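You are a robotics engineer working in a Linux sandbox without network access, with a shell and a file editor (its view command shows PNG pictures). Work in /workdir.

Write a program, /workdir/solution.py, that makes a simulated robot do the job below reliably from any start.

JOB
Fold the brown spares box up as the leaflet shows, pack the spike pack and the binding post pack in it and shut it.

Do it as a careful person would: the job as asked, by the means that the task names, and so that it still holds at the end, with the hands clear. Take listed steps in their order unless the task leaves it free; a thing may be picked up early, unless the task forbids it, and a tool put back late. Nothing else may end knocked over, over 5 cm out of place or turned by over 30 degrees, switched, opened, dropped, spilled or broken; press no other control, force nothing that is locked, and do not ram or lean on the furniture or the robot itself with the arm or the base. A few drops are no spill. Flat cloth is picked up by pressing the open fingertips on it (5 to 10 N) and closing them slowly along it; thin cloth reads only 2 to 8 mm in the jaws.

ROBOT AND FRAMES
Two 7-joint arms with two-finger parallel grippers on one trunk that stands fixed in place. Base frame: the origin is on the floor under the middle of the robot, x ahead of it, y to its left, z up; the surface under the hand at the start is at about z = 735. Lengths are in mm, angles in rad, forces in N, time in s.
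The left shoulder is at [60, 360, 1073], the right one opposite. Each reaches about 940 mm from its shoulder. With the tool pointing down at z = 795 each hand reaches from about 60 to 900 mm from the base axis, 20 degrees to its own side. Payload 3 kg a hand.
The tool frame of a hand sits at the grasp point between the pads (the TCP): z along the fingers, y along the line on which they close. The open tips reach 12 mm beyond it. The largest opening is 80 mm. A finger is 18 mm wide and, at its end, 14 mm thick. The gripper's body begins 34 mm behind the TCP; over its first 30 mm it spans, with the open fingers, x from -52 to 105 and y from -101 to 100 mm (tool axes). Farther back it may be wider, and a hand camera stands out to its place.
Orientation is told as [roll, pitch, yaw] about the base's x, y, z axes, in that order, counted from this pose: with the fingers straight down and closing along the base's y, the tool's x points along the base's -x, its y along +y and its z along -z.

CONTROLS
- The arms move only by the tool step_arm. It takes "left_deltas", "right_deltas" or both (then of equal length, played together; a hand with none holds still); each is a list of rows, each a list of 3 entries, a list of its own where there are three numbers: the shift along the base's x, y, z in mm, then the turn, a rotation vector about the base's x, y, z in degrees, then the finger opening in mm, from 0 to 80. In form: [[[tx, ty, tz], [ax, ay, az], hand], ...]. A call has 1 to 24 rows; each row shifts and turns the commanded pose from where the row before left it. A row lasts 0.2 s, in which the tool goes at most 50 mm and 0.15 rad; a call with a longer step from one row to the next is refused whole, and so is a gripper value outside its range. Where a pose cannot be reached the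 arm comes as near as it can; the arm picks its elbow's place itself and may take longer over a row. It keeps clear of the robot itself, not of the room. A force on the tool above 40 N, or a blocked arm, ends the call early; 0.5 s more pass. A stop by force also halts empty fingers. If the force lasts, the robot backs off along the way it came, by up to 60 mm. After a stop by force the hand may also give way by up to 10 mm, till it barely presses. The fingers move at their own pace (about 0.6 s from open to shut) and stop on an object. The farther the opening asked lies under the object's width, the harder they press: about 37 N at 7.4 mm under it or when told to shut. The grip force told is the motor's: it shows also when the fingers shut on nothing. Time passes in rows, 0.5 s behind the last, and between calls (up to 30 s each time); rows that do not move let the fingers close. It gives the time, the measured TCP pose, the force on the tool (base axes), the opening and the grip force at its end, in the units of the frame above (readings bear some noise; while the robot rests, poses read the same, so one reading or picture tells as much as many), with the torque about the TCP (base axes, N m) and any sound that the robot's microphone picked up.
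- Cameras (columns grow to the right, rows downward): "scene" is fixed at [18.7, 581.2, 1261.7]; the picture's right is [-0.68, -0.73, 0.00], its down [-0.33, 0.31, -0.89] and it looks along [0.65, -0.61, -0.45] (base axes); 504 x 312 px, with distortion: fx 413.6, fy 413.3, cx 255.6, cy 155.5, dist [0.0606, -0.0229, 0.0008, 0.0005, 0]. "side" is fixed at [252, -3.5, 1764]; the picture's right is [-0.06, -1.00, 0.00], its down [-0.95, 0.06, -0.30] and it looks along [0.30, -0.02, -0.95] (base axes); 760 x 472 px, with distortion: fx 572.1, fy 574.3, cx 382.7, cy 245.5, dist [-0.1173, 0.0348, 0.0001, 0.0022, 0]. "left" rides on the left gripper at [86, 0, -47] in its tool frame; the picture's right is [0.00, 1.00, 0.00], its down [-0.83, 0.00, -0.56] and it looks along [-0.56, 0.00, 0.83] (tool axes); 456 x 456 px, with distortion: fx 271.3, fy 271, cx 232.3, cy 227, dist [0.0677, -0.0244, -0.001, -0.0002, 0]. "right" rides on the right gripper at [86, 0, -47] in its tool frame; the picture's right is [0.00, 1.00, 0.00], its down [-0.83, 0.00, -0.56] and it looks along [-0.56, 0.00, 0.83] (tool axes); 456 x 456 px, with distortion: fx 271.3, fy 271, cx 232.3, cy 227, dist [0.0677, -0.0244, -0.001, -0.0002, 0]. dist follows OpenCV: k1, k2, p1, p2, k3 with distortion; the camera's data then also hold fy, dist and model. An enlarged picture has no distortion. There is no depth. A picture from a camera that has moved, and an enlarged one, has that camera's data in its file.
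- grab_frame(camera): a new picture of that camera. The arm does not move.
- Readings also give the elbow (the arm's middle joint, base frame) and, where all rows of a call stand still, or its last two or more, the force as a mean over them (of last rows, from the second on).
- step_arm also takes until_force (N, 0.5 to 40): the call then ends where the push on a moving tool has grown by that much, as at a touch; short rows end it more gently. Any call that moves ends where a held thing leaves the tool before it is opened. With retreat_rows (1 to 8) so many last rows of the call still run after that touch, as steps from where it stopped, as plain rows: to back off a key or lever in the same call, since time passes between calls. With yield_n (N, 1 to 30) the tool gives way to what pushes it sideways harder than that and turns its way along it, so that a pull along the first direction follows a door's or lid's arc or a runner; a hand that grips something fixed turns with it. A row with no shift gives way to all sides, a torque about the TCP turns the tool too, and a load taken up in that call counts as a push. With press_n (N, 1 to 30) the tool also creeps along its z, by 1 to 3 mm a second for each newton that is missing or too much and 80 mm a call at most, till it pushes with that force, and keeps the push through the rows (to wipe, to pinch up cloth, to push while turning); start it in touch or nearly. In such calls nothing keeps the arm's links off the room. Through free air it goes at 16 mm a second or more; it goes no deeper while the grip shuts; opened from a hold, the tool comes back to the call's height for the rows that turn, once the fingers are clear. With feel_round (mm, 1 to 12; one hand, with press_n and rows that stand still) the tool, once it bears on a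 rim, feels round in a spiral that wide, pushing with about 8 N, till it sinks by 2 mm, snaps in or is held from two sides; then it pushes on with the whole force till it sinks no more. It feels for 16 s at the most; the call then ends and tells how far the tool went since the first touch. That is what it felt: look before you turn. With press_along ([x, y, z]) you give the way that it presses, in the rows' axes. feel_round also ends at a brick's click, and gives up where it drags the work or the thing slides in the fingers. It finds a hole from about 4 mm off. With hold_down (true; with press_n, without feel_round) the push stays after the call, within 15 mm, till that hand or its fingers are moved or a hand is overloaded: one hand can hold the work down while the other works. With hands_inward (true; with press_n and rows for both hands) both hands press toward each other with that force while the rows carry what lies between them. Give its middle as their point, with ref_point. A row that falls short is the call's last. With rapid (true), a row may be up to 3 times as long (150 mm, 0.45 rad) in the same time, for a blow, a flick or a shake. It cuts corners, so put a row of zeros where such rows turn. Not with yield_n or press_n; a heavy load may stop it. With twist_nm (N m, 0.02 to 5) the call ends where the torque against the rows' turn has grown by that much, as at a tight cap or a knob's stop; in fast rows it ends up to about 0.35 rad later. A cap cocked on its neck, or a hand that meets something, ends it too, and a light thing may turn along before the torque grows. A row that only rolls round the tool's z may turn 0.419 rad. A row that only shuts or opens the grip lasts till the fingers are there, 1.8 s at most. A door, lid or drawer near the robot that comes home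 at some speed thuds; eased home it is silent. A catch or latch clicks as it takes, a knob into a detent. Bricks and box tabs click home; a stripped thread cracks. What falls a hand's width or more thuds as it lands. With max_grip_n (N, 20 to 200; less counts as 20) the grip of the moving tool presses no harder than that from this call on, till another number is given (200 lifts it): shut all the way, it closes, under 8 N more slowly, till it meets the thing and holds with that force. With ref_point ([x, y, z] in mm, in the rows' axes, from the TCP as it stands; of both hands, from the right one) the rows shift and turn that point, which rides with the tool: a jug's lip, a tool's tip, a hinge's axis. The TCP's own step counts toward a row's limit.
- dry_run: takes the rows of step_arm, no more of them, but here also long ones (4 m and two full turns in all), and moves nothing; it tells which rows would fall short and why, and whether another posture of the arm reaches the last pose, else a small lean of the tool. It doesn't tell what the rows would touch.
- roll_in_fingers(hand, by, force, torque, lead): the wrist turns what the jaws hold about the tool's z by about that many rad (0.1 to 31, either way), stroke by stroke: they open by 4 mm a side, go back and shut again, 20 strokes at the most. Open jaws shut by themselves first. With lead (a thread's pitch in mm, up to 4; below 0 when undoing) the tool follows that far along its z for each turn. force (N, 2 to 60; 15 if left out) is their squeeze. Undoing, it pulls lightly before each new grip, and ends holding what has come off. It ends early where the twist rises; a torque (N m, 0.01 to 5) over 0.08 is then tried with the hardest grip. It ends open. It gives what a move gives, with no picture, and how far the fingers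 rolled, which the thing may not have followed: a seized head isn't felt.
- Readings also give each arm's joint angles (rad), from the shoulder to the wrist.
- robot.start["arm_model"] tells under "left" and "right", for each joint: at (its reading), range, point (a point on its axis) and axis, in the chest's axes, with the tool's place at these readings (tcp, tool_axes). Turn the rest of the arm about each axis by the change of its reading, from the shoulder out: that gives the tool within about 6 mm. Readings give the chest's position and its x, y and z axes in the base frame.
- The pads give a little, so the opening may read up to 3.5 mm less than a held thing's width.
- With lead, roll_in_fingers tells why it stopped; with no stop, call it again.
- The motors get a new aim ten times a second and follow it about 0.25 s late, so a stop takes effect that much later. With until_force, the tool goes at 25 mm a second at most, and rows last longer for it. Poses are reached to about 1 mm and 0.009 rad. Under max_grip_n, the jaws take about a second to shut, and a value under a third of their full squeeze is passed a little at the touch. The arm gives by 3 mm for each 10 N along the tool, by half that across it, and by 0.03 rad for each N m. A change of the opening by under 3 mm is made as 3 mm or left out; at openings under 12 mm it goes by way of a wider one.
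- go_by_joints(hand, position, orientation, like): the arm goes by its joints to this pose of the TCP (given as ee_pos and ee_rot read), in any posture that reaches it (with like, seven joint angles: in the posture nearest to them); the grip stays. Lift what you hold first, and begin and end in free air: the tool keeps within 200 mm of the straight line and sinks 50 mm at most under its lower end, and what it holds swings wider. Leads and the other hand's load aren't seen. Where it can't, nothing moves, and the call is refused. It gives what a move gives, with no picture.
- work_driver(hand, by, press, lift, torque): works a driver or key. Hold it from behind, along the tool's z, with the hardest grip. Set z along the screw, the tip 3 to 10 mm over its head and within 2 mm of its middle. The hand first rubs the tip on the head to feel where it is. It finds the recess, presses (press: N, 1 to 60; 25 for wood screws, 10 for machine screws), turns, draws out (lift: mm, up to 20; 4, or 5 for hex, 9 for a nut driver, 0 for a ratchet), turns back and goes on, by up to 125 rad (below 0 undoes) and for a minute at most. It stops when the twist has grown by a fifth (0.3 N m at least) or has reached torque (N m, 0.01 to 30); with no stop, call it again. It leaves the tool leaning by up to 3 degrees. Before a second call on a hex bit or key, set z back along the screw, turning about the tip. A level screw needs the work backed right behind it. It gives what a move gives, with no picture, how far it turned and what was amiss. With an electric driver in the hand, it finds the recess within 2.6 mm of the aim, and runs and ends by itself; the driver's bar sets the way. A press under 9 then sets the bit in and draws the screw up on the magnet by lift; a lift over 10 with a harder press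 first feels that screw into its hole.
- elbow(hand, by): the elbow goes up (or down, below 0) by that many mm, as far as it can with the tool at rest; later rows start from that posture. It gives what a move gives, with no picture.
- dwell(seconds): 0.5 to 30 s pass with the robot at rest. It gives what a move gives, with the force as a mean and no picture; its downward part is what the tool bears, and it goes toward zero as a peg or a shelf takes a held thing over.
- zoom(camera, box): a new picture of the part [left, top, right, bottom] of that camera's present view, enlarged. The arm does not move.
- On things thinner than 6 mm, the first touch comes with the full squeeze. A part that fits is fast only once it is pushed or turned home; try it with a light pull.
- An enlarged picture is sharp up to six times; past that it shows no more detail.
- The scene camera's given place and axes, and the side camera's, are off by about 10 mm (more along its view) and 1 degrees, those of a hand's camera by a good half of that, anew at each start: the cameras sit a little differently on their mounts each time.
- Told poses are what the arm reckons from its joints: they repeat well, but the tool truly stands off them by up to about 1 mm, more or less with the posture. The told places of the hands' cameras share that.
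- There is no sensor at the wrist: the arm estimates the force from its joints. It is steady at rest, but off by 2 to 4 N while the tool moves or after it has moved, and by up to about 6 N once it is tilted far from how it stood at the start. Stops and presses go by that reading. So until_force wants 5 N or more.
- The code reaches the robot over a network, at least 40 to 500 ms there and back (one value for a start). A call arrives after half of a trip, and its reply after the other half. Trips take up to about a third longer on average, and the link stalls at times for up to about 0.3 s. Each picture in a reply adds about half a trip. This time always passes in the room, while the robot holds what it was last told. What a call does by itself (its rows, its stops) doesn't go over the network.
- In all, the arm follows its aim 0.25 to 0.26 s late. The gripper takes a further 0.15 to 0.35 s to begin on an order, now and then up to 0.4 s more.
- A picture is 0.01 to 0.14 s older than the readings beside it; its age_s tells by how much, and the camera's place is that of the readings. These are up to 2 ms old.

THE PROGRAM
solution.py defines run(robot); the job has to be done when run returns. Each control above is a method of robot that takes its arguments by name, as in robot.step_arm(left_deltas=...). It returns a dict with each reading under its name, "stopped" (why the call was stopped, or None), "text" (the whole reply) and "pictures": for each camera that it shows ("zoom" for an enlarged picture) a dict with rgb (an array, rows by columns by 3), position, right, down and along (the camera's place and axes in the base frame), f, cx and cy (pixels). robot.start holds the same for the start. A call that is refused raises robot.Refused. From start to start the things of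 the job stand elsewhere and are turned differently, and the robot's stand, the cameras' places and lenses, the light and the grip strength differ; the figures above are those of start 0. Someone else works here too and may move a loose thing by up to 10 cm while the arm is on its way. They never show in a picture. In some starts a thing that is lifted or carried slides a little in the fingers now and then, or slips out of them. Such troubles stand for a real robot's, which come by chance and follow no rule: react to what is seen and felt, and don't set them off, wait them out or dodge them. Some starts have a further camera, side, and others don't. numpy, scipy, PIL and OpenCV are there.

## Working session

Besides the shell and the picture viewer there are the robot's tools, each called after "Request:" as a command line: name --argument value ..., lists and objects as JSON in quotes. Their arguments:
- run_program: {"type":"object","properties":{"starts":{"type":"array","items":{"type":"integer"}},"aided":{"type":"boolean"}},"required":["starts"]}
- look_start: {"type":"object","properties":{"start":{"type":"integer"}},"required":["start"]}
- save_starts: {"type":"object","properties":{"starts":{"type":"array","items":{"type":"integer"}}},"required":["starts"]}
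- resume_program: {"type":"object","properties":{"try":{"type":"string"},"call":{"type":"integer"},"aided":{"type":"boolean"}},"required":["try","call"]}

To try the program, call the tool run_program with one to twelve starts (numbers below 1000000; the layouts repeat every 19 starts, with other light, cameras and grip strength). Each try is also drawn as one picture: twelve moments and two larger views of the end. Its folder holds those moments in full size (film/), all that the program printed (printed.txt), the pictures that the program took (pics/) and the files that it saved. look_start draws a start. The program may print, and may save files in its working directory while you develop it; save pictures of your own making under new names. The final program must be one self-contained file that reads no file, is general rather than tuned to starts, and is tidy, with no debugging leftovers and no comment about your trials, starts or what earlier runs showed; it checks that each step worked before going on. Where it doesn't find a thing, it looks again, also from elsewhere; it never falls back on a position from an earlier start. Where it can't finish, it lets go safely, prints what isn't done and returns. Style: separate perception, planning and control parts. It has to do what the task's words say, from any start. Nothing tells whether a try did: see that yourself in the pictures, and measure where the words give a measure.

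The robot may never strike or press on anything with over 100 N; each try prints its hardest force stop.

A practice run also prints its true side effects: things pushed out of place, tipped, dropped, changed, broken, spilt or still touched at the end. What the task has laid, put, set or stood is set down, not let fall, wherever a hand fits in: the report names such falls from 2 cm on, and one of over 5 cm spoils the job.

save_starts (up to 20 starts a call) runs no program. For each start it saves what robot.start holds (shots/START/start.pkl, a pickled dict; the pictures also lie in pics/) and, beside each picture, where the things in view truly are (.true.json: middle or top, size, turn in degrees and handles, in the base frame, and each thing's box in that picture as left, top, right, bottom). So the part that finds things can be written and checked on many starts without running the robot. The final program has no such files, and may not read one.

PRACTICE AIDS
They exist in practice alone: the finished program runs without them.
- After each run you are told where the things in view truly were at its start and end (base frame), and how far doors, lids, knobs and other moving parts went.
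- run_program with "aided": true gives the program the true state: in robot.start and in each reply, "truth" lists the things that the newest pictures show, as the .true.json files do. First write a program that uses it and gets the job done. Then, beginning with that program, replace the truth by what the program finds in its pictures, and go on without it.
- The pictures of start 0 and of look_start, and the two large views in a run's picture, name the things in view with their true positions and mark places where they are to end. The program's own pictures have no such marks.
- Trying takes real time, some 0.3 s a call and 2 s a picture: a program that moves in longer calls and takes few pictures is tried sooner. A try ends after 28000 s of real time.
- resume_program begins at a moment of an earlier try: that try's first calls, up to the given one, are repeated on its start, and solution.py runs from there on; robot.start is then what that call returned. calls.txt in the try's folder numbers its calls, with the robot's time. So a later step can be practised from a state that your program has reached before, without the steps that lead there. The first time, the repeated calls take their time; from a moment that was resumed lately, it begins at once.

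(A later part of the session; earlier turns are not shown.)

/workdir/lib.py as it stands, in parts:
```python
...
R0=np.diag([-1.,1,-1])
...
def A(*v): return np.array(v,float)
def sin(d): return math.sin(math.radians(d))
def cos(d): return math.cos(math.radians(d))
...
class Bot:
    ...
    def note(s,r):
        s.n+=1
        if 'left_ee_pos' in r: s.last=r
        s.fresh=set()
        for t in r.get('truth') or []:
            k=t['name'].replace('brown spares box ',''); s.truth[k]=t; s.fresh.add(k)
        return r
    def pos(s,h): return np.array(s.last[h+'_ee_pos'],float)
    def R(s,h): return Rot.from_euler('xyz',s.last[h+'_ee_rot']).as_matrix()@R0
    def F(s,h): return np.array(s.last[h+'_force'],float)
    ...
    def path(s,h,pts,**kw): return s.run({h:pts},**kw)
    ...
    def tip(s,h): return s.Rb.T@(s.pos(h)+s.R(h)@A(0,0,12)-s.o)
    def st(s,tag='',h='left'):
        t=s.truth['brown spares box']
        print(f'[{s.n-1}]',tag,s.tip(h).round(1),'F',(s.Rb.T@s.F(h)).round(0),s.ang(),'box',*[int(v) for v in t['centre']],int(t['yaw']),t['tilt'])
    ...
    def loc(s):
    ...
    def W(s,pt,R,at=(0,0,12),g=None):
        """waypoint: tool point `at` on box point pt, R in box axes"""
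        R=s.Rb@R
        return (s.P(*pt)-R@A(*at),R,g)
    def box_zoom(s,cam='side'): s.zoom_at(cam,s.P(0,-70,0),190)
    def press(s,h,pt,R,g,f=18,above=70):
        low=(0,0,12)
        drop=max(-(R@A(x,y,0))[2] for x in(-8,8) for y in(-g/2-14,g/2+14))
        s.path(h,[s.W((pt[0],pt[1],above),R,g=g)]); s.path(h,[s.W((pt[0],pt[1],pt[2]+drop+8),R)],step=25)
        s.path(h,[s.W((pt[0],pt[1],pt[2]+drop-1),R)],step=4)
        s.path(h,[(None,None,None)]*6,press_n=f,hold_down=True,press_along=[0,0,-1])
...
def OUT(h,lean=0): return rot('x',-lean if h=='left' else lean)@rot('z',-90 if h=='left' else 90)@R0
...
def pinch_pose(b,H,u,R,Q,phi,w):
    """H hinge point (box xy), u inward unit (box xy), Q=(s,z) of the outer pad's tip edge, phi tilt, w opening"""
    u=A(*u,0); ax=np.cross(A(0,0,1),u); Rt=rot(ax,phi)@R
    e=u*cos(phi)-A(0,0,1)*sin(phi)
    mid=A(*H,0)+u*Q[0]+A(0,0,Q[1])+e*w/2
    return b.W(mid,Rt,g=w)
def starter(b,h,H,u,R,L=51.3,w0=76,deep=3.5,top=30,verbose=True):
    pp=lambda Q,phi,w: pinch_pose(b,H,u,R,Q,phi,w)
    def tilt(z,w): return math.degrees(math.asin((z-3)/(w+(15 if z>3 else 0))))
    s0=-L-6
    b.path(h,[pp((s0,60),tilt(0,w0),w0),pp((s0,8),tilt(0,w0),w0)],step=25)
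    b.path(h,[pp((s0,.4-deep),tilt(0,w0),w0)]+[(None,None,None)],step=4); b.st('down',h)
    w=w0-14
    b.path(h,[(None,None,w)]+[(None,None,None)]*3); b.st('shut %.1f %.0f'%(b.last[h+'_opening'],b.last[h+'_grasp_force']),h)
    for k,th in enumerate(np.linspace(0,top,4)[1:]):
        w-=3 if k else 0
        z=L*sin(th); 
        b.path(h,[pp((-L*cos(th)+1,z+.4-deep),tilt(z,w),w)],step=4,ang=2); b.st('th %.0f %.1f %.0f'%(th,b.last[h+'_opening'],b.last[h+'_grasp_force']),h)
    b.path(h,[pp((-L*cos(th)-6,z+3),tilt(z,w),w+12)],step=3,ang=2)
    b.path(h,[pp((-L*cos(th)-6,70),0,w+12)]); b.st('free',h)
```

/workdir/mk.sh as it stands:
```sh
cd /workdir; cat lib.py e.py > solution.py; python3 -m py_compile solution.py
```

Request:
run_program --starts '[6]' --aided true

```text
start 6: the program ran to its end; ended at 24 s after 21 calls; force stops 0; side effects: spares box is still touched; picture: runs/019_start6/film.png
truly, at the start (base frame, mm): brown spares box middle [590.0, -136.0, 736.0], turned 179.0 degrees; spike pack middle [610.0, 122.0, 746.0], turned -73.0 degrees; brown spares box inside top [590.0, -137.0, 738.0], turned 179.0 degrees; binding post pack middle [762.0, 206.0, 746.0], turned 168.0 degrees; oak diffuser block middle [630.0, 445.0, 760.0], turned -85.0 degrees; brown spares box right back ear middle [471.0, -246.0, 736.0], turned to 0.0 degrees (shut 90.0, open 0.0); brown spares box back wall middle [588.0, -248.0, 736.0], turned to -0.0 degrees (shut 90.0, open 0.0); brown spares box right side middle [472.0, -134.0, 736.0], turned to -0.0 degrees (shut 90.0, open 0.0); brown spares box right lid wing middle [479.0, -357.0, 736.0], turned to 0.0 degrees (shut 90.0, open 0.0); cherry diffuser block middle [755.0, 445.0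, 775.0], turned -86.0 degrees; oak diffuser block middle [630.0, 525.0, 780.0], turned -90.0 degrees; brown spares box lid middle [586.0, -355.0, 736.0], turned to 0.0 degrees (shut 90.0, open 0.0); brown spares box inner wall middle [592.0, 34.0, 736.0], turned to -0.0 degrees (shut 90.0, open 0.0); brown spares box wall top middle [592.0, 5.0, 736.0], turned to -0.0 degrees (shut 90.0, open 0.0); brown spares box right front ear middle [474.0, -21.0, 736.0], turned to -0.0 degrees (shut 90.0, open 0.0); brown spares box left back ear middle [705.0, -249.0, 736.0], turned to 0.0 degrees (shut 90.0, open 0.0)
truly, at the end (base frame, mm): brown spares box middle [591.0, -135.0, 736.0], turned 179.0 degrees; spike pack middle [610.0, 122.0, 746.0], turned -73.0 degrees; brown spares box inside top [591.0, -137.0, 738.0], turned 179.0 degrees; binding post pack middle [762.0, 206.0, 746.0], turned 168.0 degrees; brown spares box back wall middle [590.0, -247.0, 736.0], turned to 0.0 degrees (shut 90.0, open 0.0); brown spares box right side middle [474.0, -133.0, 737.0], turned to 0.3 degrees (shut 90.0, open 0.0); brown spares box left side middle [708.0, -136.0, 737.0], turned to 0.1 degrees (shut 90.0, open 0.0); brown spares box right back ear middle [473.0, -245.0, 737.0], turned to 0.1 degrees (shut 90.0, open 0.0); brown spares box front wall middle [593.0, -23.0, 736.0], turned to -0.0 degrees (shut 90.0, open 0.0); brown spares box left back ear middle [707.0, -248.0, 737.0], turned to 0.1 degrees (shut 90.0, open 0.0); brown spares box wall top middle [593.0, 6.0, 737.0], turned to 0.0 degrees (shut 90.0, open 0.0); brown spares box right front ear middle [476.0, -21.0, 737.0], turned to -0.0 degrees (shut 90.0, open 0.0); brown spares box left front ear middle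 [710.0, -24.0, 737.0], turned to -0.0 degrees (shut 90.0, open 0.0); brown spares box lid middle [588.0, -354.0, 736.0], turned to -0.0 degrees (shut 90.0, open 0.0); brown spares box inner wall middle [593.0, 35.0, 737.0], turned to -0.0 degrees (shut 90.0, open 0.0); brown spares box right lid wing middle [481.0, -356.0, 737.0], turned to 0.0 degrees (shut 90.0, open 0.0)
truly, parts that move: brown spares box right back ear turns from 90 (shut) to 0 (open) degrees: 0 at the start, 0 to 0.1 on the way, 0.1 at the end; brown spares box back wall turns from 90 (shut) to 0 (open) degrees: -0 at the start, -0 to -0 on the way, 0 at the end; brown spares box right side turns from 90 (shut) to 0 (open) degrees: -0 at the start, -0 to 0.3 on the way, 0.3 at the end; brown spares box right lid wing turns from 90 (shut) to 0 (open) degrees: 0 at the start, 0 to 0 on the way, 0 at the end; brown spares box lid turns from 90 (shut) to 0 (open) degrees: 0 at the start, 0 to 0 on the way, -0 at the end; brown spares box inner wall turns from 90 (shut) to 0 (open) degrees: -0 at the start, -0 to -0 on the way, -0 at the end; brown spares box wall top turns from 90 (shut) to 0 (open) degrees: -0 at the start, -0 to -0 on the way, 0 at the end; brown spares box right front ear turns from 90 (shut) to 0 (open) degrees: -0 at the start, -0 to -0 on the way, -0 at the end
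[4] air [ -0.6 -29.9   9.6] F [-0. -1.  1.]  box 590 -136 736 179 0
[5] p [ -0.8 -29.7   3.4] F [-3. -2.  9.]  box 590 -136 736 179 0
[  0. -26.   0.] [  1.3 -26.6   3.1] [-0.2 -3.7  9.1] [-0.08, 0.22, -0.1] [591.0, -133.0]
[  0. -22.   0.] [  0.7 -22.7   3.3] [ 0.4 -3.9  9.9] [-0.03, 0.16, -0.05] [591.0, -130.0]
[  0. -18.   0.] [  0.3 -19.1   3.2] [ 0.4 -4.9 10.5] [0.01, 0.15, -0.04] [591.0, -127.0]
[  0. -14.   0.] [  0.1 -15.2   3.4] [ 0.6 -4.1 11.1] [-0.1, 0.14, 0.07] [591.0, -124.0]
[  0. -18.   0.] [  0.1 -15.1   3.4] [0.8 3.7 9.9] [-0.03, 0.18, -0.02] [591.0, -124.0]
[  0. -22.   0.] [ -0.5 -17.9   3.3] [-1.2  4.5 10.1] [-0.01, 0.07, -0.07] [590.0, -126.0]
[  0. -26.   0.] [ -0.8 -22.3   3.3] [-1.2  4.4 11.2] [0.0, 0.1, -0.1] [590.0, -130.0]
[  0. -30.   0.] [ -0.  -26.7   3.4] [-1.7  4.1 11.2] [0.1, 0.02, -0.21] [591.0, -134.0]
[ -4. -30.   0.] [ -3.2 -28.5   3.4] [ 1.4  0.8 11.6] [0.13, -0.01, -0.06] [589.0, -135.0]
[ -8. -30.   0.] [ -5.9 -28.7   3.2] [ 3.2 -1.  11.1] [0.19, 0.17, -0.04] [587.0, -135.0]
[-12. -30.   0.] [-10.5 -29.1   3.3] [ 3.4 -1.  10. ] [0.05, 0.17, -0.03] [584.0, -135.0]
[-16. -30.   0.] [-14.4 -29.5   3.4] [ 2.9 -2.2 10.3] [0.19, 0.22, -0.05] [581.0, -136.0]
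[-12. -30.   0.] [-13.4 -29.1   3.2] [-6.6 -1.8 14.3] [0.1, 0.01, -0.1] [582.0, -135.0]
[ -8. -30.   0.] [ -9.7 -28.7   3.3] [-6.3 -0.4 13.7] [-0.03, -0.05, -0.13] [584.0, -135.0]
[ -4. -30.   0.] [ -5.1 -28.7   3.2] [-6.   0.9 14.4] [0.02, 0.04, -0.14] [588.0, -135.0]
[  0. -30.   0.] [ -1.6 -28.7   3.2] [-5.9  0.4 14.2] [-0.05, 0.09, -0.1] [591.0, -135.0]
```

```bash
cd /workdir
cat > lay.py <<'EOF'
import json,glob,numpy as np
for n in range(19):
    T={}
    for f in glob.glob(f'shots/{n}/pics/*.true.json'):
        for t in json.load(open(f))['things']: T.setdefault(t['name'],[]).append(t)
    b=T['brown spares box'][0]; c=np.array(b['centre'][:2]); y=(b['yaw']-180+180)%360-180
    a=np.radians(y); R=np.array([[np.cos(a),-np.sin(a)],[np.sin(a),np.cos(a)]])
    s=f"{n:2d} box {c} yaw {y:4.0f} dL {np.hypot(*(c-[60,360])):.0f}"
    for k in('spike pack','binding post pack'):
        p=np.array(T[k][0]['centre'][:2]); s+=f" {k[:2]} {p} rel {(R.T@(p-c)).round()}"
    if 'leaflet' in T: s+=' leaf '+str({tuple(t['centre'][:2]) for t in T['leaflet']})
    print(s)
EOF
python3 lay.py
```

```text
 0 box [650. -81.] yaw   -3 dL 737 sp [758. 241.] rel [ 91. 327.] bi [526. 225.] rel [-140.  299.]
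 1 box [ 686. -162.] yaw  -17 dL 815 sp [844. 124.] rel [ 67. 320.] bi [633. 112.] rel [-131.  247.]
 2 box [517.  -8.] yaw  -40 dL 587 sp [630. 215.] rel [-57. 243.] bi [467. 288.] rel [-229.  195.]
 3 box [ 588. -169.] yaw    2 dL 747 sp [704.  99.] rel [125. 264.] bi [493. 144.] rel [-84. 316.]
 4 box [ 514. -276.] yaw  -29 dL 781 sp [533. 135.] rel [-183.  369.] bi [560.  37.] rel [-112.  296.]
 5 box [ 476. -204.] yaw   10 dL 701 sp [511.  76.] rel [ 83. 270.] bi [389.  77.] rel [-37. 292.]
 6 box [ 590. -136.] yaw   -1 dL 726 sp [610. 122.] rel [ 15. 258.] bi [762. 206.] rel [166. 345.]
 7 box [ 565. -260.] yaw  -24 dL 800 sp [511. 108.] rel [-199.  314.] bi [592.   2.] rel [-82. 250.]
 8 box [570. -54.] yaw   11 dL 657 sp [701. 182.] rel [174. 207.] bi [613. 308.] rel [111. 347.]
 9 box [ 495. -193.] yaw   11 dL 704 sp [636.  62.] rel [187. 223.] bi [552. 175.] rel [126. 350.]
10 box [ 515. -132.] yaw   12 dL 670 sp [601.  86.] rel [129. 195.] bi [544. 173.] rel [ 92. 292.]
11 box [ 625. -142.] yaw  -15 dL 756 sp [806.  79.] rel [118. 260.] bi [793. 228.] rel [ 67. 401.]
12 box [ 679. -163.] yaw  -23 dL 810 sp [742. 172.] rel [-73. 333.] bi [599. 105.] rel [-178.  215.]
13 box [591. -16.] yaw    4 dL 651 sp [731. 188.] rel [154. 194.] bi [606. 299.] rel [ 37. 313.]
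14 box [ 582. -217.] yaw    5 dL 778 sp [630.  85.] rel [ 74. 297.] bi [519. 104.] rel [-35. 325.]
15 box [ 550. -196.] yaw   -5 dL 741 sp [649.  53.] rel [ 77. 257.] bi [498. 145.] rel [-82. 335.] leaf {(811.0, 0.0), (818.0, -463.0)}
16 box [ 587. -109.] yaw    3 dL 705 sp [449. 266.] rel [-118.  382.] bi [653. 179.] rel [ 81. 284.]
17 box [ 498. -147.] yaw   -5 dL 670 sp [663. 117.] rel [141. 277.] bi [524. 103.] rel [  4. 251.] leaf {(868.0, -452.0)}
18 box [ 682. -202.] yaw    4 dL 838 sp [712. 129.] rel [ 53. 328.] bi [576.  70.] rel [-87. 279.]
```

```bash
cd /workdir && cat >> lib.py <<'EOF'
def corner(L,a): return A(-L*cos(a)-1.5*sin(a),1.5+L*sin(a)-1.5*cos(a))
def padfold(b,h,H,u,R,L=51.3,top=141,w=80,pre=5,dwell=8,rises=(25,),rface=39):
    pp=lambda Q,phi=0: pinch_pose(b,H,u,R,Q,phi,w)
    b.path(h,[pp((-L-7,75),-2),pp((-L-7,8),-2)],step=25)
    for rise in rises:
        b.path(h,[pp((-L-7,-2),-2)],step=4); b.st('down',h)
        b.path(h,[pp((-L+pre,-2),-2),(None,None,None)],step=3); b.st('pre',h)
        b.path(h,[pp(corner(L-pre,a),-2+a*.2) for a in np.linspace(0,rise,4)[1:]],step=3); b.st('rise',h)
        b.path(h,[pp(corner(L+8,rise*.6),-2),pp((-L-7,8),-2)],step=8); b.st('rel',h)
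    b.path(h,[pp((-L-7,0.5),-2)],step=4)
    b.path(h,[pp(corner(L-3.5,a)-A(0,4.5),-2) for a in (8,16,24,32)],step=4); b.st('32',h)
    b.path(h,[pp(corner(L-3.5,a)-A(0,4.5)) for a in (42,52,62)],step=5); b.st('62',h)
    b.path(h,[pp(corner(r,a)) for a,r in((72,L-10),(82,rface),(92,rface))],step=5); b.st('92',h)
    arc=[pp(corner(rface,a)) for a in np.linspace(92,top,6)]
    b.path(h,arc[1:],step=5); b.st('top',h)
    if dwell: b.note(b.r.dwell(seconds=dwell))
    b.path(h,arc[::-1]+[pp(corner(rface,65)),pp(corner(rface,65)+A(0,45))],step=10); b.st('free',h)
EOF
cat > e.py <<'EOF'
def run(robot):
    b=Bot(robot); b.loc(); b.box_zoom(); b.loc()
    b.run({'right':[b.W((0,-30,120),OUT('right'),g=80)],'left':[b.W((0,126,100),OUT('left',12),g=45)]})
    b.box_zoom()
    b.press('left',(0,126,3),OUT('left',12),45,19); b.st('hold')
    b.loc(); padfold(b,'right',(91.5,32),(-1,0),OUT('right'))
    b.loc(); padfold(b,'right',(-91.5,32),(1,0),OUT('right'))
    b.box_zoom()
EOF
sh mk.sh
```

```text
(no output)
```

Request:
run_program --starts '[6]' --aided true

```text
start 6: the program ran to its end; ended at 72 s after 32 calls; force stops 0; side effects: spares box front is still touched; picture: runs/020_start6/film.png
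truly, at the start (base frame, mm): brown spares box middle [590.0, -136.0, 736.0], turned 179.0 degrees; spike pack middle [610.0, 122.0, 746.0], turned -73.0 degrees; brown spares box inside top [590.0, -137.0, 738.0], turned 179.0 degrees; binding post pack middle [762.0, 206.0, 746.0], turned 168.0 degrees; oak diffuser block middle [630.0, 445.0, 760.0], turned -85.0 degrees; brown spares box right back ear middle [471.0, -246.0, 736.0], turned to 0.0 degrees (shut 90.0, open 0.0); brown spares box back wall middle [588.0, -248.0, 736.0], turned to -0.0 degrees (shut 90.0, open 0.0); brown spares box right side middle [472.0, -134.0, 736.0], turned to -0.0 degrees (shut 90.0, open 0.0); brown spares box right lid wing middle [479.0, -357.0, 736.0], turned to 0.0 degrees (shut 90.0, open 0.0); cherry diffuser block middle [755.0, 445.0, 775.0], turned -86.0 degrees; oak diffuser block middle [630.0, 525.0, 780.0], turned -90.0 degrees; brown spares box lid middle [586.0, -355.0, 736.0], turned to 0.0 degrees (shut 90.0, open 0.0); brown spares box inner wall middle [592.0, 34.0, 736.0], turned to -0.0 degrees (shut 90.0, open 0.0); brown spares box wall top middle [592.0, 5.0, 736.0], turned to -0.0 degrees (shut 90.0, open 0.0); brown spares box right front ear middle [474.0, -21.0, 736.0], turned to -0.0 degrees (shut 90.0, open 0.0); brown spares box left back ear middle [705.0, -249.0, 736.0], turned to 0.0 degrees (shut 90.0, open 0.0)
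truly, at the end (base frame, mm): brown spares box middle [588.0, -138.0, 737.0], turned 178.0 degrees; spike pack middle [610.0, 122.0, 746.0], turned -73.0 degrees; brown spares box inside top [588.0, -140.0, 738.0], turned 178.0 degrees; binding post pack middle [762.0, 206.0, 746.0], turned 168.0 degrees; brown spares box wall top middle [593.0, 3.0, 736.0], turned to 1.7 degrees (shut 90.0, open 0.0); brown spares box front wall middle [592.0, -26.0, 736.0], turned to -0.1 degrees (shut 90.0, open 0.0); brown spares box inner wall middle [595.0, 31.0, 737.0], turned to -0.0 degrees (shut 90.0, open 0.0); brown spares box right side middle [471.0, -134.0, 737.0], turned to 0.1 degrees (shut 90.0, open 0.0); brown spares box left front ear middle [709.0, -30.0, 741.0], turned to 0.5 degrees (shut 90.0, open 0.0); brown spares box right front ear middle [475.0, -21.0, 737.0], turned to 1.0 degrees (shut 90.0, open 0.0); brown spares box left side middle [705.0, -142.0, 741.0], turned to 9.2 degrees (shut 90.0, open 0.0); brown spares box right back ear middle [467.0, -245.0, 737.0], turned to 0.0 degrees (shut 90.0, open 0.0); brown spares box back wall middle [584.0, -250.0, 737.0], turned to 0.0 degrees (shut 90.0, open 0.0); brown spares box left back ear middle [701.0, -254.0, 741.0], turned to -0.0 degrees (shut 90.0, open 0.0); brown spares box right lid wing middle [473.0, -357.0, 736.0], turned to 0.0 degrees (shut 90.0, open 0.0); brown spares box lid middle [580.0, -357.0, 737.0], turned to -0.0 degrees (shut 90.0, open 0.0)
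truly, parts that move: brown spares box right back ear turns from 90 (shut) to 0 (open) degrees: 0 at the start, 0 to 0.1 on the way, 0 at the end; brown spares box back wall turns from 90 (shut) to 0 (open) degrees: -0 at the start, -1.6 to -0 on the way, 0 at the end; brown spares box right side turns from 90 (shut) to 0 (open) degrees: -0 at the start, -0 to 0.1 on the way, 0.1 at the end; brown spares box right lid wing turns from 90 (shut) to 0 (open) degrees: 0 at the start, 0 to 0 on the way, 0 at the end; brown spares box lid turns from 90 (shut) to 0 (open) degrees: 0 at the start, -0.5 to 0.2 on the way, -0 at the end; brown spares box inner wall turns from 90 (shut) to 0 (open) degrees: -0 at the start, -0 to -0 on the way, -0 at the end; brown spares box wall top turns from 90 (shut) to 0 (open) degrees: -0 at the start, -0 to 1.8 on the way, 1.7 at the end; brown spares box right front ear turns from 90 (shut) to 0 (open) degrees: -0 at the start, -0 to 1.1 on the way, 1 at the end
[7] hold [  0.6 126.1   4.5] F [-5.  3. 19.]  box 590 -136 736 179 0
[9] down [109.7  32.6   2. ] F [-1. -1.  5.]  box 590 -136 736 179 0
[10] pre [101.5  31.    2.3] F [10. -2.  3.]  box 589 -136 736 179 0
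[11] rise [93.3 32.3 17.3] F [-0.  0.  2.] WT=2 box 586 -137 737 178 0
[12] rel [109.   32.5   9.2] F [-0. -2.  2.] WT=2 box 587 -137 737 178 0
[14] 32 [95.3 29.9 21.7] F [ 9. -2. -0.] BW=-2 WT=2 LS=20 box 585 -138 739 177 1
[15] 62 [74.5 32.7 37.2] F [ 1. -0.  1.] WT=2 LS=9 box 584 -138 736 177 0
[16] 92 [50.9 32.6 39.5] F [-0.  0.  1.] WT=2 LS=9 box 584 -138 736 177 0
[17] top [22.2 32.  27.4] F [-1.  0.  1.] WT=2 LS=9 box 585 -138 736 177 0
[19] free [69.  32.7 80.6] F [-2. -0.  1.] WT=2 LS=9 box 585 -138 736 177 0
[21] down [-110.    32.7    1.3] F [-2. -3.  7.] WT=2 LS=9 box 585 -138 736 177 0
[22] pre [-100.4   33.3    1.4] F [-9. -1. 10.] WT=2 LS=9 box 587 -138 736 178 0
[23] rise [-94.2  32.3  17.1] F [-2. -2.  0.] WT=2 LS=9 box 588 -138 737 178 0
[24] rel [-110.6   32.5    8.5] F [-0. -1.  1.] WT=2 LS=9 box 588 -138 737 178 0
[26] 32 [-93.6  33.   21.5] F [-0. -1.  1.] WT=2 LS=9 box 588 -138 737 178 0
[27] 62 [-76.3  32.6  37.6] F [-1. -1.  1.] WT=2 LS=9 box 588 -138 737 178 0
[28] 92 [-52.9  32.7  39. ] F [-2. -0.  1.] WT=2 LS=9 box 588 -138 737 178 0
[29] top [-23.3  33.2  26.2] F [ 0. -1.  0.] WT=2 LS=9 box 588 -138 737 178 0
[31] free [-69.6  32.8  79.7] F [-1. -2.  2.] WT=2 LS=9 box 588 -138 737 178 0
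```

```bash
cd /workdir && cat > e.py <<'EOF'
def run(robot):
    b=Bot(robot); b.grip['left']=45; b.box_zoom.__func__ ; b.loc(); h='right'; R=OUT(h)
    for H,u,k in(((91.5,32),(-1,0),'left side'),((-91.5,32),(1,0),'right side')):
        b.loc()
        L=51.3; pp=lambda Q,phi=-2: pinch_pose(b,H,u,R,Q,phi,80)
        def st(Q):
            t=b.truth; q=b.Rb.T@(b.pos(h)+b.R(h)@A(0,0,12)-b.o); e=b.Rb.T@b.R(h)[:,1]; e=e*np.sign(e[0]*u[0]); q=q-40*e
            print(np.round(Q,1),'Q %.1f %.1f'%((q[0]-H[0])*u[0],q[2]),'phi %.1f'%-math.degrees(e[2]),(b.Rb.T@b.F(h)).round(1),'open',b.last[h+'_opening'],t[k]['now'],t[k]['pivot'],t['brown spares box']['centre'])
        b.path(h,[pp((-L-7,75)),pp((-L-7,8))],step=25)
        for Q in[(-L-7,0),(-L-2,0),(-L,0),(-L+2,0),(-L+4,0),(-L+4,1),(-L+4,2),(-L+4,3),(-L+4,4.5),(-L+4,6),(-L+4,8),(-L+4.3,11),(-L+5,14),(-L+6.5,18)]:
            b.path(h,[pp(Q)],step=3); st(Q)
        b.path(h,[pp((-L-7,20)),pp((-L-7,75))],step=25)
EOF
sh mk.sh; head -12 runs/020_start6/calls.txt | cut -c1-150
```

```text
1 0.1 s zoom
2 3.1 s step_arm
3 3.2 s zoom
4 4.0 s step_arm
5 5.2 s step_arm
6 6.4 s step_arm
7 8.2 s step_arm
8 10.7 s step_arm
9 11.9 s step_arm
10 13.5 s step_arm
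11 15.4 s step_arm
12 16.8 s step_arm
```

Request:
resume_program --try "runs/020_start6" --call 7 --aided true

```text
start 6: the program ran to its end; ended at 42 s after 32 calls; force stops 0; side effects: spares box front is still touched; picture: runs/021_start6/film.png
truly, at the start (base frame, mm): brown spares box middle [590.0, -136.0, 736.0], turned 179.0 degrees; spike pack middle [610.0, 122.0, 746.0], turned -73.0 degrees; brown spares box inside top [590.0, -137.0, 738.0], turned 179.0 degrees; binding post pack middle [762.0, 206.0, 746.0], turned 168.0 degrees; oak diffuser block middle [630.0, 445.0, 760.0], turned -85.0 degrees; brown spares box right back ear middle [471.0, -246.0, 736.0], turned to 0.0 degrees (shut 90.0, open 0.0); brown spares box back wall middle [588.0, -248.0, 736.0], turned to -0.0 degrees (shut 90.0, open 0.0); brown spares box right side middle [472.0, -134.0, 736.0], turned to -0.0 degrees (shut 90.0, open 0.0); brown spares box right lid wing middle [479.0, -357.0, 736.0], turned to 0.0 degrees (shut 90.0, open 0.0); cherry diffuser block middle [755.0, 445.0, 775.0], turned -86.0 degrees; oak diffuser block middle [630.0, 525.0, 780.0], turned -90.0 degrees; brown spares box lid middle [586.0, -355.0, 736.0], turned to 0.0 degrees (shut 90.0, open 0.0); brown spares box inner wall middle [592.0, 34.0, 736.0], turned to -0.0 degrees (shut 90.0, open 0.0); brown spares box wall top middle [592.0, 5.0, 736.0], turned to -0.0 degrees (shut 90.0, open 0.0); brown spares box right front ear middle [474.0, -21.0, 736.0], turned to -0.0 degrees (shut 90.0, open 0.0); brown spares box left back ear middle [705.0, -249.0, 736.0], turned to 0.0 degrees (shut 90.0, open 0.0)
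truly, at the end (base frame, mm): brown spares box middle [591.0, -137.0, 737.0], turned 179.0 degrees; spike pack middle [610.0, 122.0, 746.0], turned -73.0 degrees; brown spares box inside top [591.0, -138.0, 738.0], turned 179.0 degrees; binding post pack middle [762.0, 206.0, 746.0], turned 168.0 degrees; brown spares box wall top middle [594.0, 4.0, 736.0], turned to 1.8 degrees (shut 90.0, open 0.0); brown spares box front wall middle [593.0, -24.0, 736.0], turned to -0.1 degrees (shut 90.0, open 0.0); brown spares box inner wall middle [594.0, 33.0, 737.0], turned to -0.0 degrees (shut 90.0, open 0.0); brown spares box right side middle [474.0, -135.0, 737.0], turned to 0.0 degrees (shut 90.0, open 0.0); brown spares box right front ear middle [476.0, -22.0, 737.0], turned to 0.8 degrees (shut 90.0, open 0.0); brown spares box left front ear middle [710.0, -26.0, 737.0], turned to 0.6 degrees (shut 90.0, open 0.0); brown spares box right back ear middle [472.0, -246.0, 737.0], turned to 0.0 degrees (shut 90.0, open 0.0); brown spares box left side middle [708.0, -139.0, 737.0], turned to -0.0 degrees (shut 90.0, open 0.0); brown spares box back wall middle [589.0, -249.0, 737.0], turned to -0.1 degrees (shut 90.0, open 0.0); brown spares box left back ear middle [706.0, -251.0, 737.0], turned to 0.0 degrees (shut 90.0, open 0.0); brown spares box right lid wing middle [480.0, -357.0, 736.0], turned to 0.0 degrees (shut 90.0, open 0.0); brown spares box lid middle [587.0, -356.0, 737.0], turned to 0.1 degrees (shut 90.0, open 0.0)
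truly, parts that move: brown spares box right back ear turns from 90 (shut) to 0 (open) degrees: 0 at the start, 0 to 0 on the way, 0 at the end; brown spares box back wall turns from 90 (shut) to 0 (open) degrees: -0 at the start, -1.5 to -0 on the way, -0.1 at the end; brown spares box right side turns from 90 (shut) to 0 (open) degrees: -0 at the start, -0 to 6.6 on the way, 0 at the end; brown spares box right lid wing turns from 90 (shut) to 0 (open) degrees: 0 at the start, 0 to 0 on the way, 0 at the end; brown spares box lid turns from 90 (shut) to 0 (open) degrees: 0 at the start, -0.5 to 0.1 on the way, 0.1 at the end; brown spares box inner wall turns from 90 (shut) to 0 (open) degrees: -0 at the start, -0 to -0 on the way, -0 at the end; brown spares box wall top turns from 90 (shut) to 0 (open) degrees: -0 at the start, -0 to 1.9 on the way, 1.8 at the end; brown spares box right front ear turns from 90 (shut) to 0 (open) degrees: -0 at the start, -0 to 0.8 on the way, 0.8 at the end
0, 737.0] [589.0, -137.0, 737.0]
[-47.3   2. ] Q -49.6 2.2 phi -1.9 [ 6.9 -2.2  0.5] open 79.9 1.3 [680.0, -139.0, 737.0] [589.0, -137.0, 737.0]
[-47.3   3. ] Q -49.8 2.0 phi -1.9 [ 7.2 -2.3  0.2] open 79.9 1.5 [680.0, -139.0, 737.0] [588.0, -137.0, 737.0]
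[-47.3   4.5] Q -49.7 3.9 phi -1.9 [ 6.8 -2.3  0.2] open 79.9 3.2 [680.0, -139.0, 737.0] [588.0, -137.0, 737.0]
[-47.3   6. ] Q -49.8 5.0 phi -1.9 [ 7.2 -2.  -0.3] open 79.9 4.5 [680.0, -139.0, 737.0] [588.0, -137.0, 737.0]
[-47.3   8. ] Q -49.4 6.8 phi -1.9 [ 7.1 -1.7 -0.8] open 79.9 6.5 [680.0, -139.0, 737.0] [588.0, -137.0, 737.0]
[-47.  11.] Q -49.3 9.8 phi -2.0 [ 6.9 -1.5 -0.6] open 79.9 9.0 [680.0, -139.0, 738.0] [588.0, -137.0, 738.0]
[-46.3  14. ] Q -46.9 13.5 phi -2.1 [-0.6  0.8  0.9] open 79.9 -0.0 [680.0, -139.0, 737.0] [588.0, -137.0, 737.0]
[-44.8  18. ] Q -46.5 17.3 phi -2.1 [-1.   0.8  1. ] open 79.9 -0.0 [680.0, -139.0, 737.0] [588.0, -137.0, 737.0]
[-58.3   0. ] Q -57.3 0.5 phi -2.0 [-2.  -0.7  3.7] open 79.9 0.0 [497.0, -134.0, 736.0] [588.0, -137.0, 736.0]
[-53.3   0. ] Q -52.0 0.5 phi -2.0 [-2.4 -2.1  3.7] open 79.9 0.0 [497.0, -134.0, 736.0] [588.0, -137.0, 736.0]
[-51.3   0. ] Q -51.1 0.7 phi -1.9 [-4.1 -1.7  3.3] open 79.5 -0.0 [497.0, -134.0, 736.0] [589.0, -137.0, 736.0]
[-49.3   0. ] Q -49.8 0.5 phi -1.9 [-7.5 -4.2  5. ] open 79.9 0.0 [498.0, -135.0, 736.0] [589.0, -137.0, 736.0]
[-47.3   0. ] Q -48.6 0.7 phi -1.9 [-9.1 -3.8  6.1] open 79.9 0.0 [499.0, -135.0, 736.0] [590.0, -137.0, 736.0]
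[-47.3   1. ] Q -48.6 0.7 phi -1.9 [-8.8 -3.7  5.8] open 79.9 0.0 [499.0, -135.0, 736.0] [590.0, -137.0, 736.0]
[-47.3   2. ] Q -48.5 0.9 phi -1.8 [-8.6 -3.6  3.8] open 79.9 0.2 [499.0, -135.0, 736.0] [590.0, -137.0, 736.0]
[-47.3   3. ] Q -48.4 1.2 phi -1.6 [-7.3 -2.9  1.4] open 79.9 0.5 [499.0, -135.0, 736.0] [591.0, -137.0, 736.0]
[-47.3   4.5] Q -48.4 2.4 phi -1.6 [-5.4 -2.3 -0.4] open 79.9 1.9 [499.0, -135.0, 737.0] [591.0, -137.0, 737.0]
[-47.3   6. ] Q -48.6 4.2 phi -1.6 [-5.3 -1.5 -2.2] open 79.9 3.9 [499.0, -135.0, 737.0] [591.0, -137.0, 737.0]
[-47.3   8. ] Q -48.3 5.8 phi -1.6 [-5.1 -1.5 -1.5] open 79.9 5.2 [499.0, -135.0, 737.0] [591.0, -137.0, 737.0]
[-47.  11.] Q -47.8 8.7 phi -1.7 [-4.4 -0.1 -2. ] open 79.9 6.6 [499.0, -135.0, 739.0] [591.0, -137.0, 739.0]
[-46.3  14. ] Q -45.1 13.1 phi -1.8 [-0.3 -0.   1.5] open 79.9 0.0 [499.0, -135.0, 737.0] [591.0, -137.0, 737.0]
[-44.8  18. ] Q -43.9 17.3 phi -1.8 [-1.8 -0.4  0.6] open 79.9 0.0 [499.0, -135.0, 737.0] [591.0, -137.0, 737.0]
```

```bash
cd /workdir
cat >> lib.py <<'EOF'
def qstate(b,h,H,u,k,tag=''):
    t=b.truth; q=b.tip(h); u3=A(*u,0); e=b.Rb.T@b.R(h)[:,1]; e=e*np.sign(e@u3); w=b.last[h+'_opening']; q=q-w/2*e; F=b.Rb.T@b.F(h)
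    print(tag,'Q %.1f %.1f'%((q-A(*H,0))@u3,q[2]),'phi %.1f'%-math.degrees(math.asin(e[2])),'F %.0f %.0f'%(F@u3,F[2]),'w',w,'g',b.last[h+'_grasp_force'],'ang',t[k]['now'],t[k]['pivot'])
def starter(b,h,H,u,R,k,L=51.3,w0=76,deep=6,angles=(12,24,36),under=7,push=1,more=3):
    def pp(th,w,wc,gap=0):
        c=corner(L,th); z=c[1]
        phi=math.degrees(math.asin((z-3)/(w+(15 if z>3 else 0))))
        p,Rr,_=pinch_pose(b,H,u,R,(c[0]-gap,z+.4-deep),phi,w); return (p,Rr,wc)
    st=lambda tag: qstate(b,h,H,u,k,tag)
    p,Rr,_=pp(0,w0-10,w0,-push); up=A(0,0,deep)
    b.path(h,[(p+up+A(0,0,60),Rr,w0),(p+up+A(0,0,8),Rr,w0)],step=25)
    b.path(h,[(p,Rr,w0),(None,None,None)],step=4); st('down')
    w=w0-10
    b.path(h,[(None,None,w-under)]); st('shut')
    for i,th in enumerate(angles):
        if i: w-=more
        b.path(h,[pp(th,w,w-under,-push)],step=5,ang=3); st('th %d'%th)
    b.path(h,[(None,None,w+8)])
    b.path(h,[(b.cmd[h][0]+A(0,0,60),b.Rb@R,None)]); st('free')
EOF
cat > e.py <<'EOF'
def run(robot):
    b=Bot(robot); b.loc(); b.box_zoom(); b.loc()
    b.run({'right':[b.W((0,-30,120),OUT('right'),g=80)],'left':[b.W((0,300,220),OUT('left'),g=40)]})
    b.box_zoom(); h='right'
    b.loc(); starter(b,h,(91.5,-10),(-1,0),OUT(h),'left side')
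    b.loc(); starter(b,h,(-91.5,-10),(1,0),OUT(h),'right side')
    b.loc(); starter(b,h,(87,-235),(-1,0),OUT(h),'left lid wing',L=43.6,w0=70)
    b.loc(); starter(b,h,(0,-300),(0,1),R0,'lid flap',L=43,w0=70)
EOF
sh mk.sh
```

```text
(no output)
```

Request:
run_program --starts '[6]' --aided true

```text
start 6: the program ran to its end; ended at 59 s after 35 calls; force stops 0; side effects: none; picture: runs/022_start6/film.png
truly, at the start (base frame, mm): brown spares box middle [590.0, -136.0, 736.0], turned 179.0 degrees; spike pack middle [610.0, 122.0, 746.0], turned -73.0 degrees; brown spares box inside top [590.0, -137.0, 738.0], turned 179.0 degrees; binding post pack middle [762.0, 206.0, 746.0], turned 168.0 degrees; oak diffuser block middle [630.0, 445.0, 760.0], turned -85.0 degrees; brown spares box right back ear middle [471.0, -246.0, 736.0], turned to 0.0 degrees (shut 90.0, open 0.0); brown spares box back wall middle [588.0, -248.0, 736.0], turned to -0.0 degrees (shut 90.0, open 0.0); brown spares box right side middle [472.0, -134.0, 736.0], turned to -0.0 degrees (shut 90.0, open 0.0); brown spares box right lid wing middle [479.0, -357.0, 736.0], turned to 0.0 degrees (shut 90.0, open 0.0); cherry diffuser block middle [755.0, 445.0, 775.0], turned -86.0 degrees; oak diffuser block middle [630.0, 525.0, 780.0], turned -90.0 degrees; brown spares box lid middle [586.0, -355.0, 736.0], turned to 0.0 degrees (shut 90.0, open 0.0); brown spares box inner wall middle [592.0, 34.0, 736.0], turned to -0.0 degrees (shut 90.0, open 0.0); brown spares box wall top middle [592.0, 5.0, 736.0], turned to -0.0 degrees (shut 90.0, open 0.0); brown spares box right front ear middle [474.0, -21.0, 736.0], turned to -0.0 degrees (shut 90.0, open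 0.0); brown spares box left back ear middle [705.0, -249.0, 736.0], turned to 0.0 degrees (shut 90.0, open 0.0)
truly, at the end (base frame, mm): brown spares box middle [597.0, -127.0, 737.0], turned 178.0 degrees; spike pack middle [610.0, 122.0, 746.0], turned -73.0 degrees; brown spares box inside top [597.0, -129.0, 738.0], turned 178.0 degrees; binding post pack middle [762.0, 206.0, 746.0], turned 168.0 degrees; brown spares box lid flap middle [584.0, -449.0, 737.0], turned to 1.0 degrees (shut 90.0, open 0.0); brown spares box lid middle [588.0, -347.0, 736.0], turned to 0.2 degrees (shut 90.0, open 0.0); brown spares box right lid wing middle [481.0, -345.0, 737.0], turned to 0.1 degrees (shut 90.0, open 0.0); brown spares box left lid wing middle [694.0, -354.0, 737.0], turned to 0.7 degrees (shut 90.0, open 0.0); brown spares box back wall middle [592.0, -240.0, 737.0], turned to -0.2 degrees (shut 90.0, open 0.0); brown spares box right back ear middle [475.0, -234.0, 737.0], turned to 0.3 degrees (shut 90.0, open 0.0); brown spares box left back ear middle [709.0, -244.0, 737.0], turned to 0.2 degrees (shut 90.0, open 0.0); brown spares box inner wall middle [604.0, 42.0, 737.0], turned to -0.0 degrees (shut 90.0, open 0.0); brown spares box wall top middle [603.0, 14.0, 737.0], turned to -0.0 degrees (shut 90.0, open 0.0); brown spares box front wall middle [601.0, -15.0, 737.0], turned to 0.1 degrees (shut 90.0, open 0.0); brown spares box right front ear middle [485.0, -10.0, 737.0], turned to 0.4 degrees (shut 90.0, open 0.0); brown spares box left front ear middle [718.0, -20.0, 737.0], turned to 0.2 degrees (shut 90.0, open 0.0)
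truly, parts that move: brown spares box right back ear turns from 90 (shut) to 0 (open) degrees: 0 at the start, 0 to 0.4 on the way, 0.3 at the end; brown spares box back wall turns from 90 (shut) to 0 (open) degrees: -0 at the start, -0.2 to 0.2 on the way, -0.2 at the end; brown spares box right side turns from 90 (shut) to 0 (open) degrees: -0 at the start, -0 to 10.9 on the way, 0.2 at the end; brown spares box right lid wing turns from 90 (shut) to 0 (open) degrees: 0 at the start, 0 to 0.1 on the way, 0.1 at the end; brown spares box lid turns from 90 (shut) to 0 (open) degrees: 0 at the start, -0.2 to 0.2 on the way, 0.2 at the end; brown spares box inner wall turns from 90 (shut) to 0 (open) degrees: -0 at the start, -0 to -0 on the way, -0 at the end; brown spares box wall top turns from 90 (shut) to 0 (open) degrees: -0 at the start, -0 to -0 on the way, -0 at the end; brown spares box right front ear turns from 90 (shut) to 0 (open) degrees: -0 at the start, -0 to 0.4 on the way, 0.4 at the end
down Q -54.7 0.6 phi -1.9 F 7 13 w 74.4 g 0.0 ang 0.0 [681.0, -137.0, 736.0]
shut Q -49.3 1.0 phi -2.1 F 3 12 w 60.7 g 2.3 ang 0.1 [679.0, -137.0, 736.0]
th 12 Q -47.2 9.3 phi 5.4 F -1 8 w 58.8 g 0.1 ang 0.8 [679.0, -137.0, 736.0]
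th 24 Q -43.0 18.6 phi 13.2 F 2 9 w 55.9 g 0.0 ang 0.8 [680.0, -137.0, 736.0]
th 36 Q -37.9 26.6 phi 21.1 F 2 7 w 52.2 g 0.0 ang 0.8 [681.0, -137.0, 736.0]
free Q -42.2 72.7 phi -0.0 F 2 1 w 67.7 g 0.0 ang 0.8 [674.0, -137.0, 736.0]
down Q -54.3 -1.4 phi -3.4 F -5 13 w 74.7 g 0.0 ang 0.0 [491.0, -135.0, 736.0]
shut Q -48.0 -0.7 phi -3.3 F -3 12 w 63.3 g 8.6 ang 0.9 [494.0, -135.0, 736.0]
th 12 Q -47.1 8.1 phi 4.3 F -4 11 w 62.5 g 6.1 ang 10.9 [494.0, -135.0, 736.0]
th 24 Q -42.9 17.8 phi 12.8 F -3 11 w 54.8 g 0.1 ang 0.2 [500.0, -135.0, 736.0]
th 36 Q -38.2 26.1 phi 20.9 F -3 10 w 52.5 g 0.0 ang 0.2 [500.0, -135.0, 736.0]
free Q -43.6 72.8 phi -0.1 F -2 1 w 68.1 g 0.0 ang 0.2 [506.0, -135.0, 736.0]
down Q -48.0 1.0 phi -2.0 F 7 15 w 69.9 g 0.0 ang 0.1 [680.0, -358.0, 736.0]
shut Q -42.0 0.9 phi -2.3 F 3 14 w 54.4 g 3.2 ang 0.8 [679.0, -357.0, 736.0]
th 12 Q -39.2 7.7 phi 4.3 F 0 8 w 52.5 g 0.0 ang 0.7 [678.0, -357.0, 736.0]
th 24 Q -35.5 15.1 phi 11.6 F 2 9 w 49.6 g 0.5 ang 0.7 [678.0, -357.0, 736.0]
th 36 Q -31.0 22.5 phi 19.2 F 3 8 w 46.2 g 0.1 ang 0.7 [679.0, -357.0, 736.0]
free Q -36.7 70.0 phi -0.0 F 1 0 w 62.5 g 0.0 ang 0.7 [673.0, -357.0, 736.0]
down Q -47.7 0.5 phi -2.0 F 1 16 w 70.3 g 0.1 ang 0.2 [584.0, -435.0, 736.0]
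shut Q -41.4 0.9 phi -2.4 F -4 14 w 53.6 g 1.0 ang 0.5 [584.0, -433.0, 736.0]
th 12 Q -38.4 7.2 phi 4.2 F -2 13 w 52.5 g 0.1 ang 1.0 [584.0, -432.0, 736.0]
th 24 Q -34.8 15.0 phi 11.3 F -0 8 w 49.6 g 0.1 ang 1.0 [584.0, -432.0, 736.0]
th 36 Q -29.9 21.7 phi 18.8 F -1 10 w 45.9 g 0.0 ang 1.0 [584.0, -432.0, 736.0]
free Q -36.3 69.9 phi 0.1 F -0 -0 w 62.2 g 0.1 ang 1.0 [584.0, -428.0, 736.0]
```

```bash
cd /workdir && python3 - <<'EOF'
s=open('lib.py').read()
s=s[:s.index('def starter(b,h,H,u,R,k')]
i=s.index('def starter(b,h,H,u,R,L=51.3'); j=s.index('def corner')
s=s[:i]+s[j:]
s+='''def starter(b,h,H,u,R,k,L=51.3,w0=78,N=23,angles=(10,20,30,40),inter=7,verbose=True):
    deep=[8]
    def pp(th,w,d):
        c=corner(L,th); z=c[1]; wa=w+6
        phi=math.degrees(math.asin((z-3)/(wa+(15 if z>3 else 0))))+1
        return pinch_pose(b,H,u,R,(c[0]+d*cos(phi),z+.4-deep[0]-d*sin(phi)),phi,w)
    st=lambda tag: verbose and qstate(b,h,H,u,k,tag)
    w=w0-22
    p,Rr,_=pp(0,w,inter); up=A(0,0,deep[0])
    b.path(h,[(p+up+A(0,0,60),Rr,w0),(p+up+A(0,0,8),Rr,w0)],step=25); f0=b.F(h)[2]
    b.path(h,[(p,Rr,w0),(None,None,None)],step=4); st('down')
    deep[0]+=(N-(b.F(h)[2]-f0))*.4
    b.path(h,[(*pp(0,w,inter)[:2],w0)],step=4); st('deep %.1f'%deep[0])
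    b.path(h,[(None,None,w)]); st('shut')
    for i,th in enumerate(angles):
        if i: w-=3 if th>15 else 0
        b.path(h,[pp(th,w,inter)],step=5,ang=3); st('th %d'%th)
    b.path(h,[(b.cmd[h][0]+A(0,0,deep[0]*.5),None,w+26)])
    b.path(h,[(b.cmd[h][0]+A(0,0,60),b.Rb@R,None)]); st('free')
'''
open('lib.py','w').write(s)
EOF
sed -i 's/w0=70/w0=72/g' e.py; sh mk.sh
```

```text
(no output)
```

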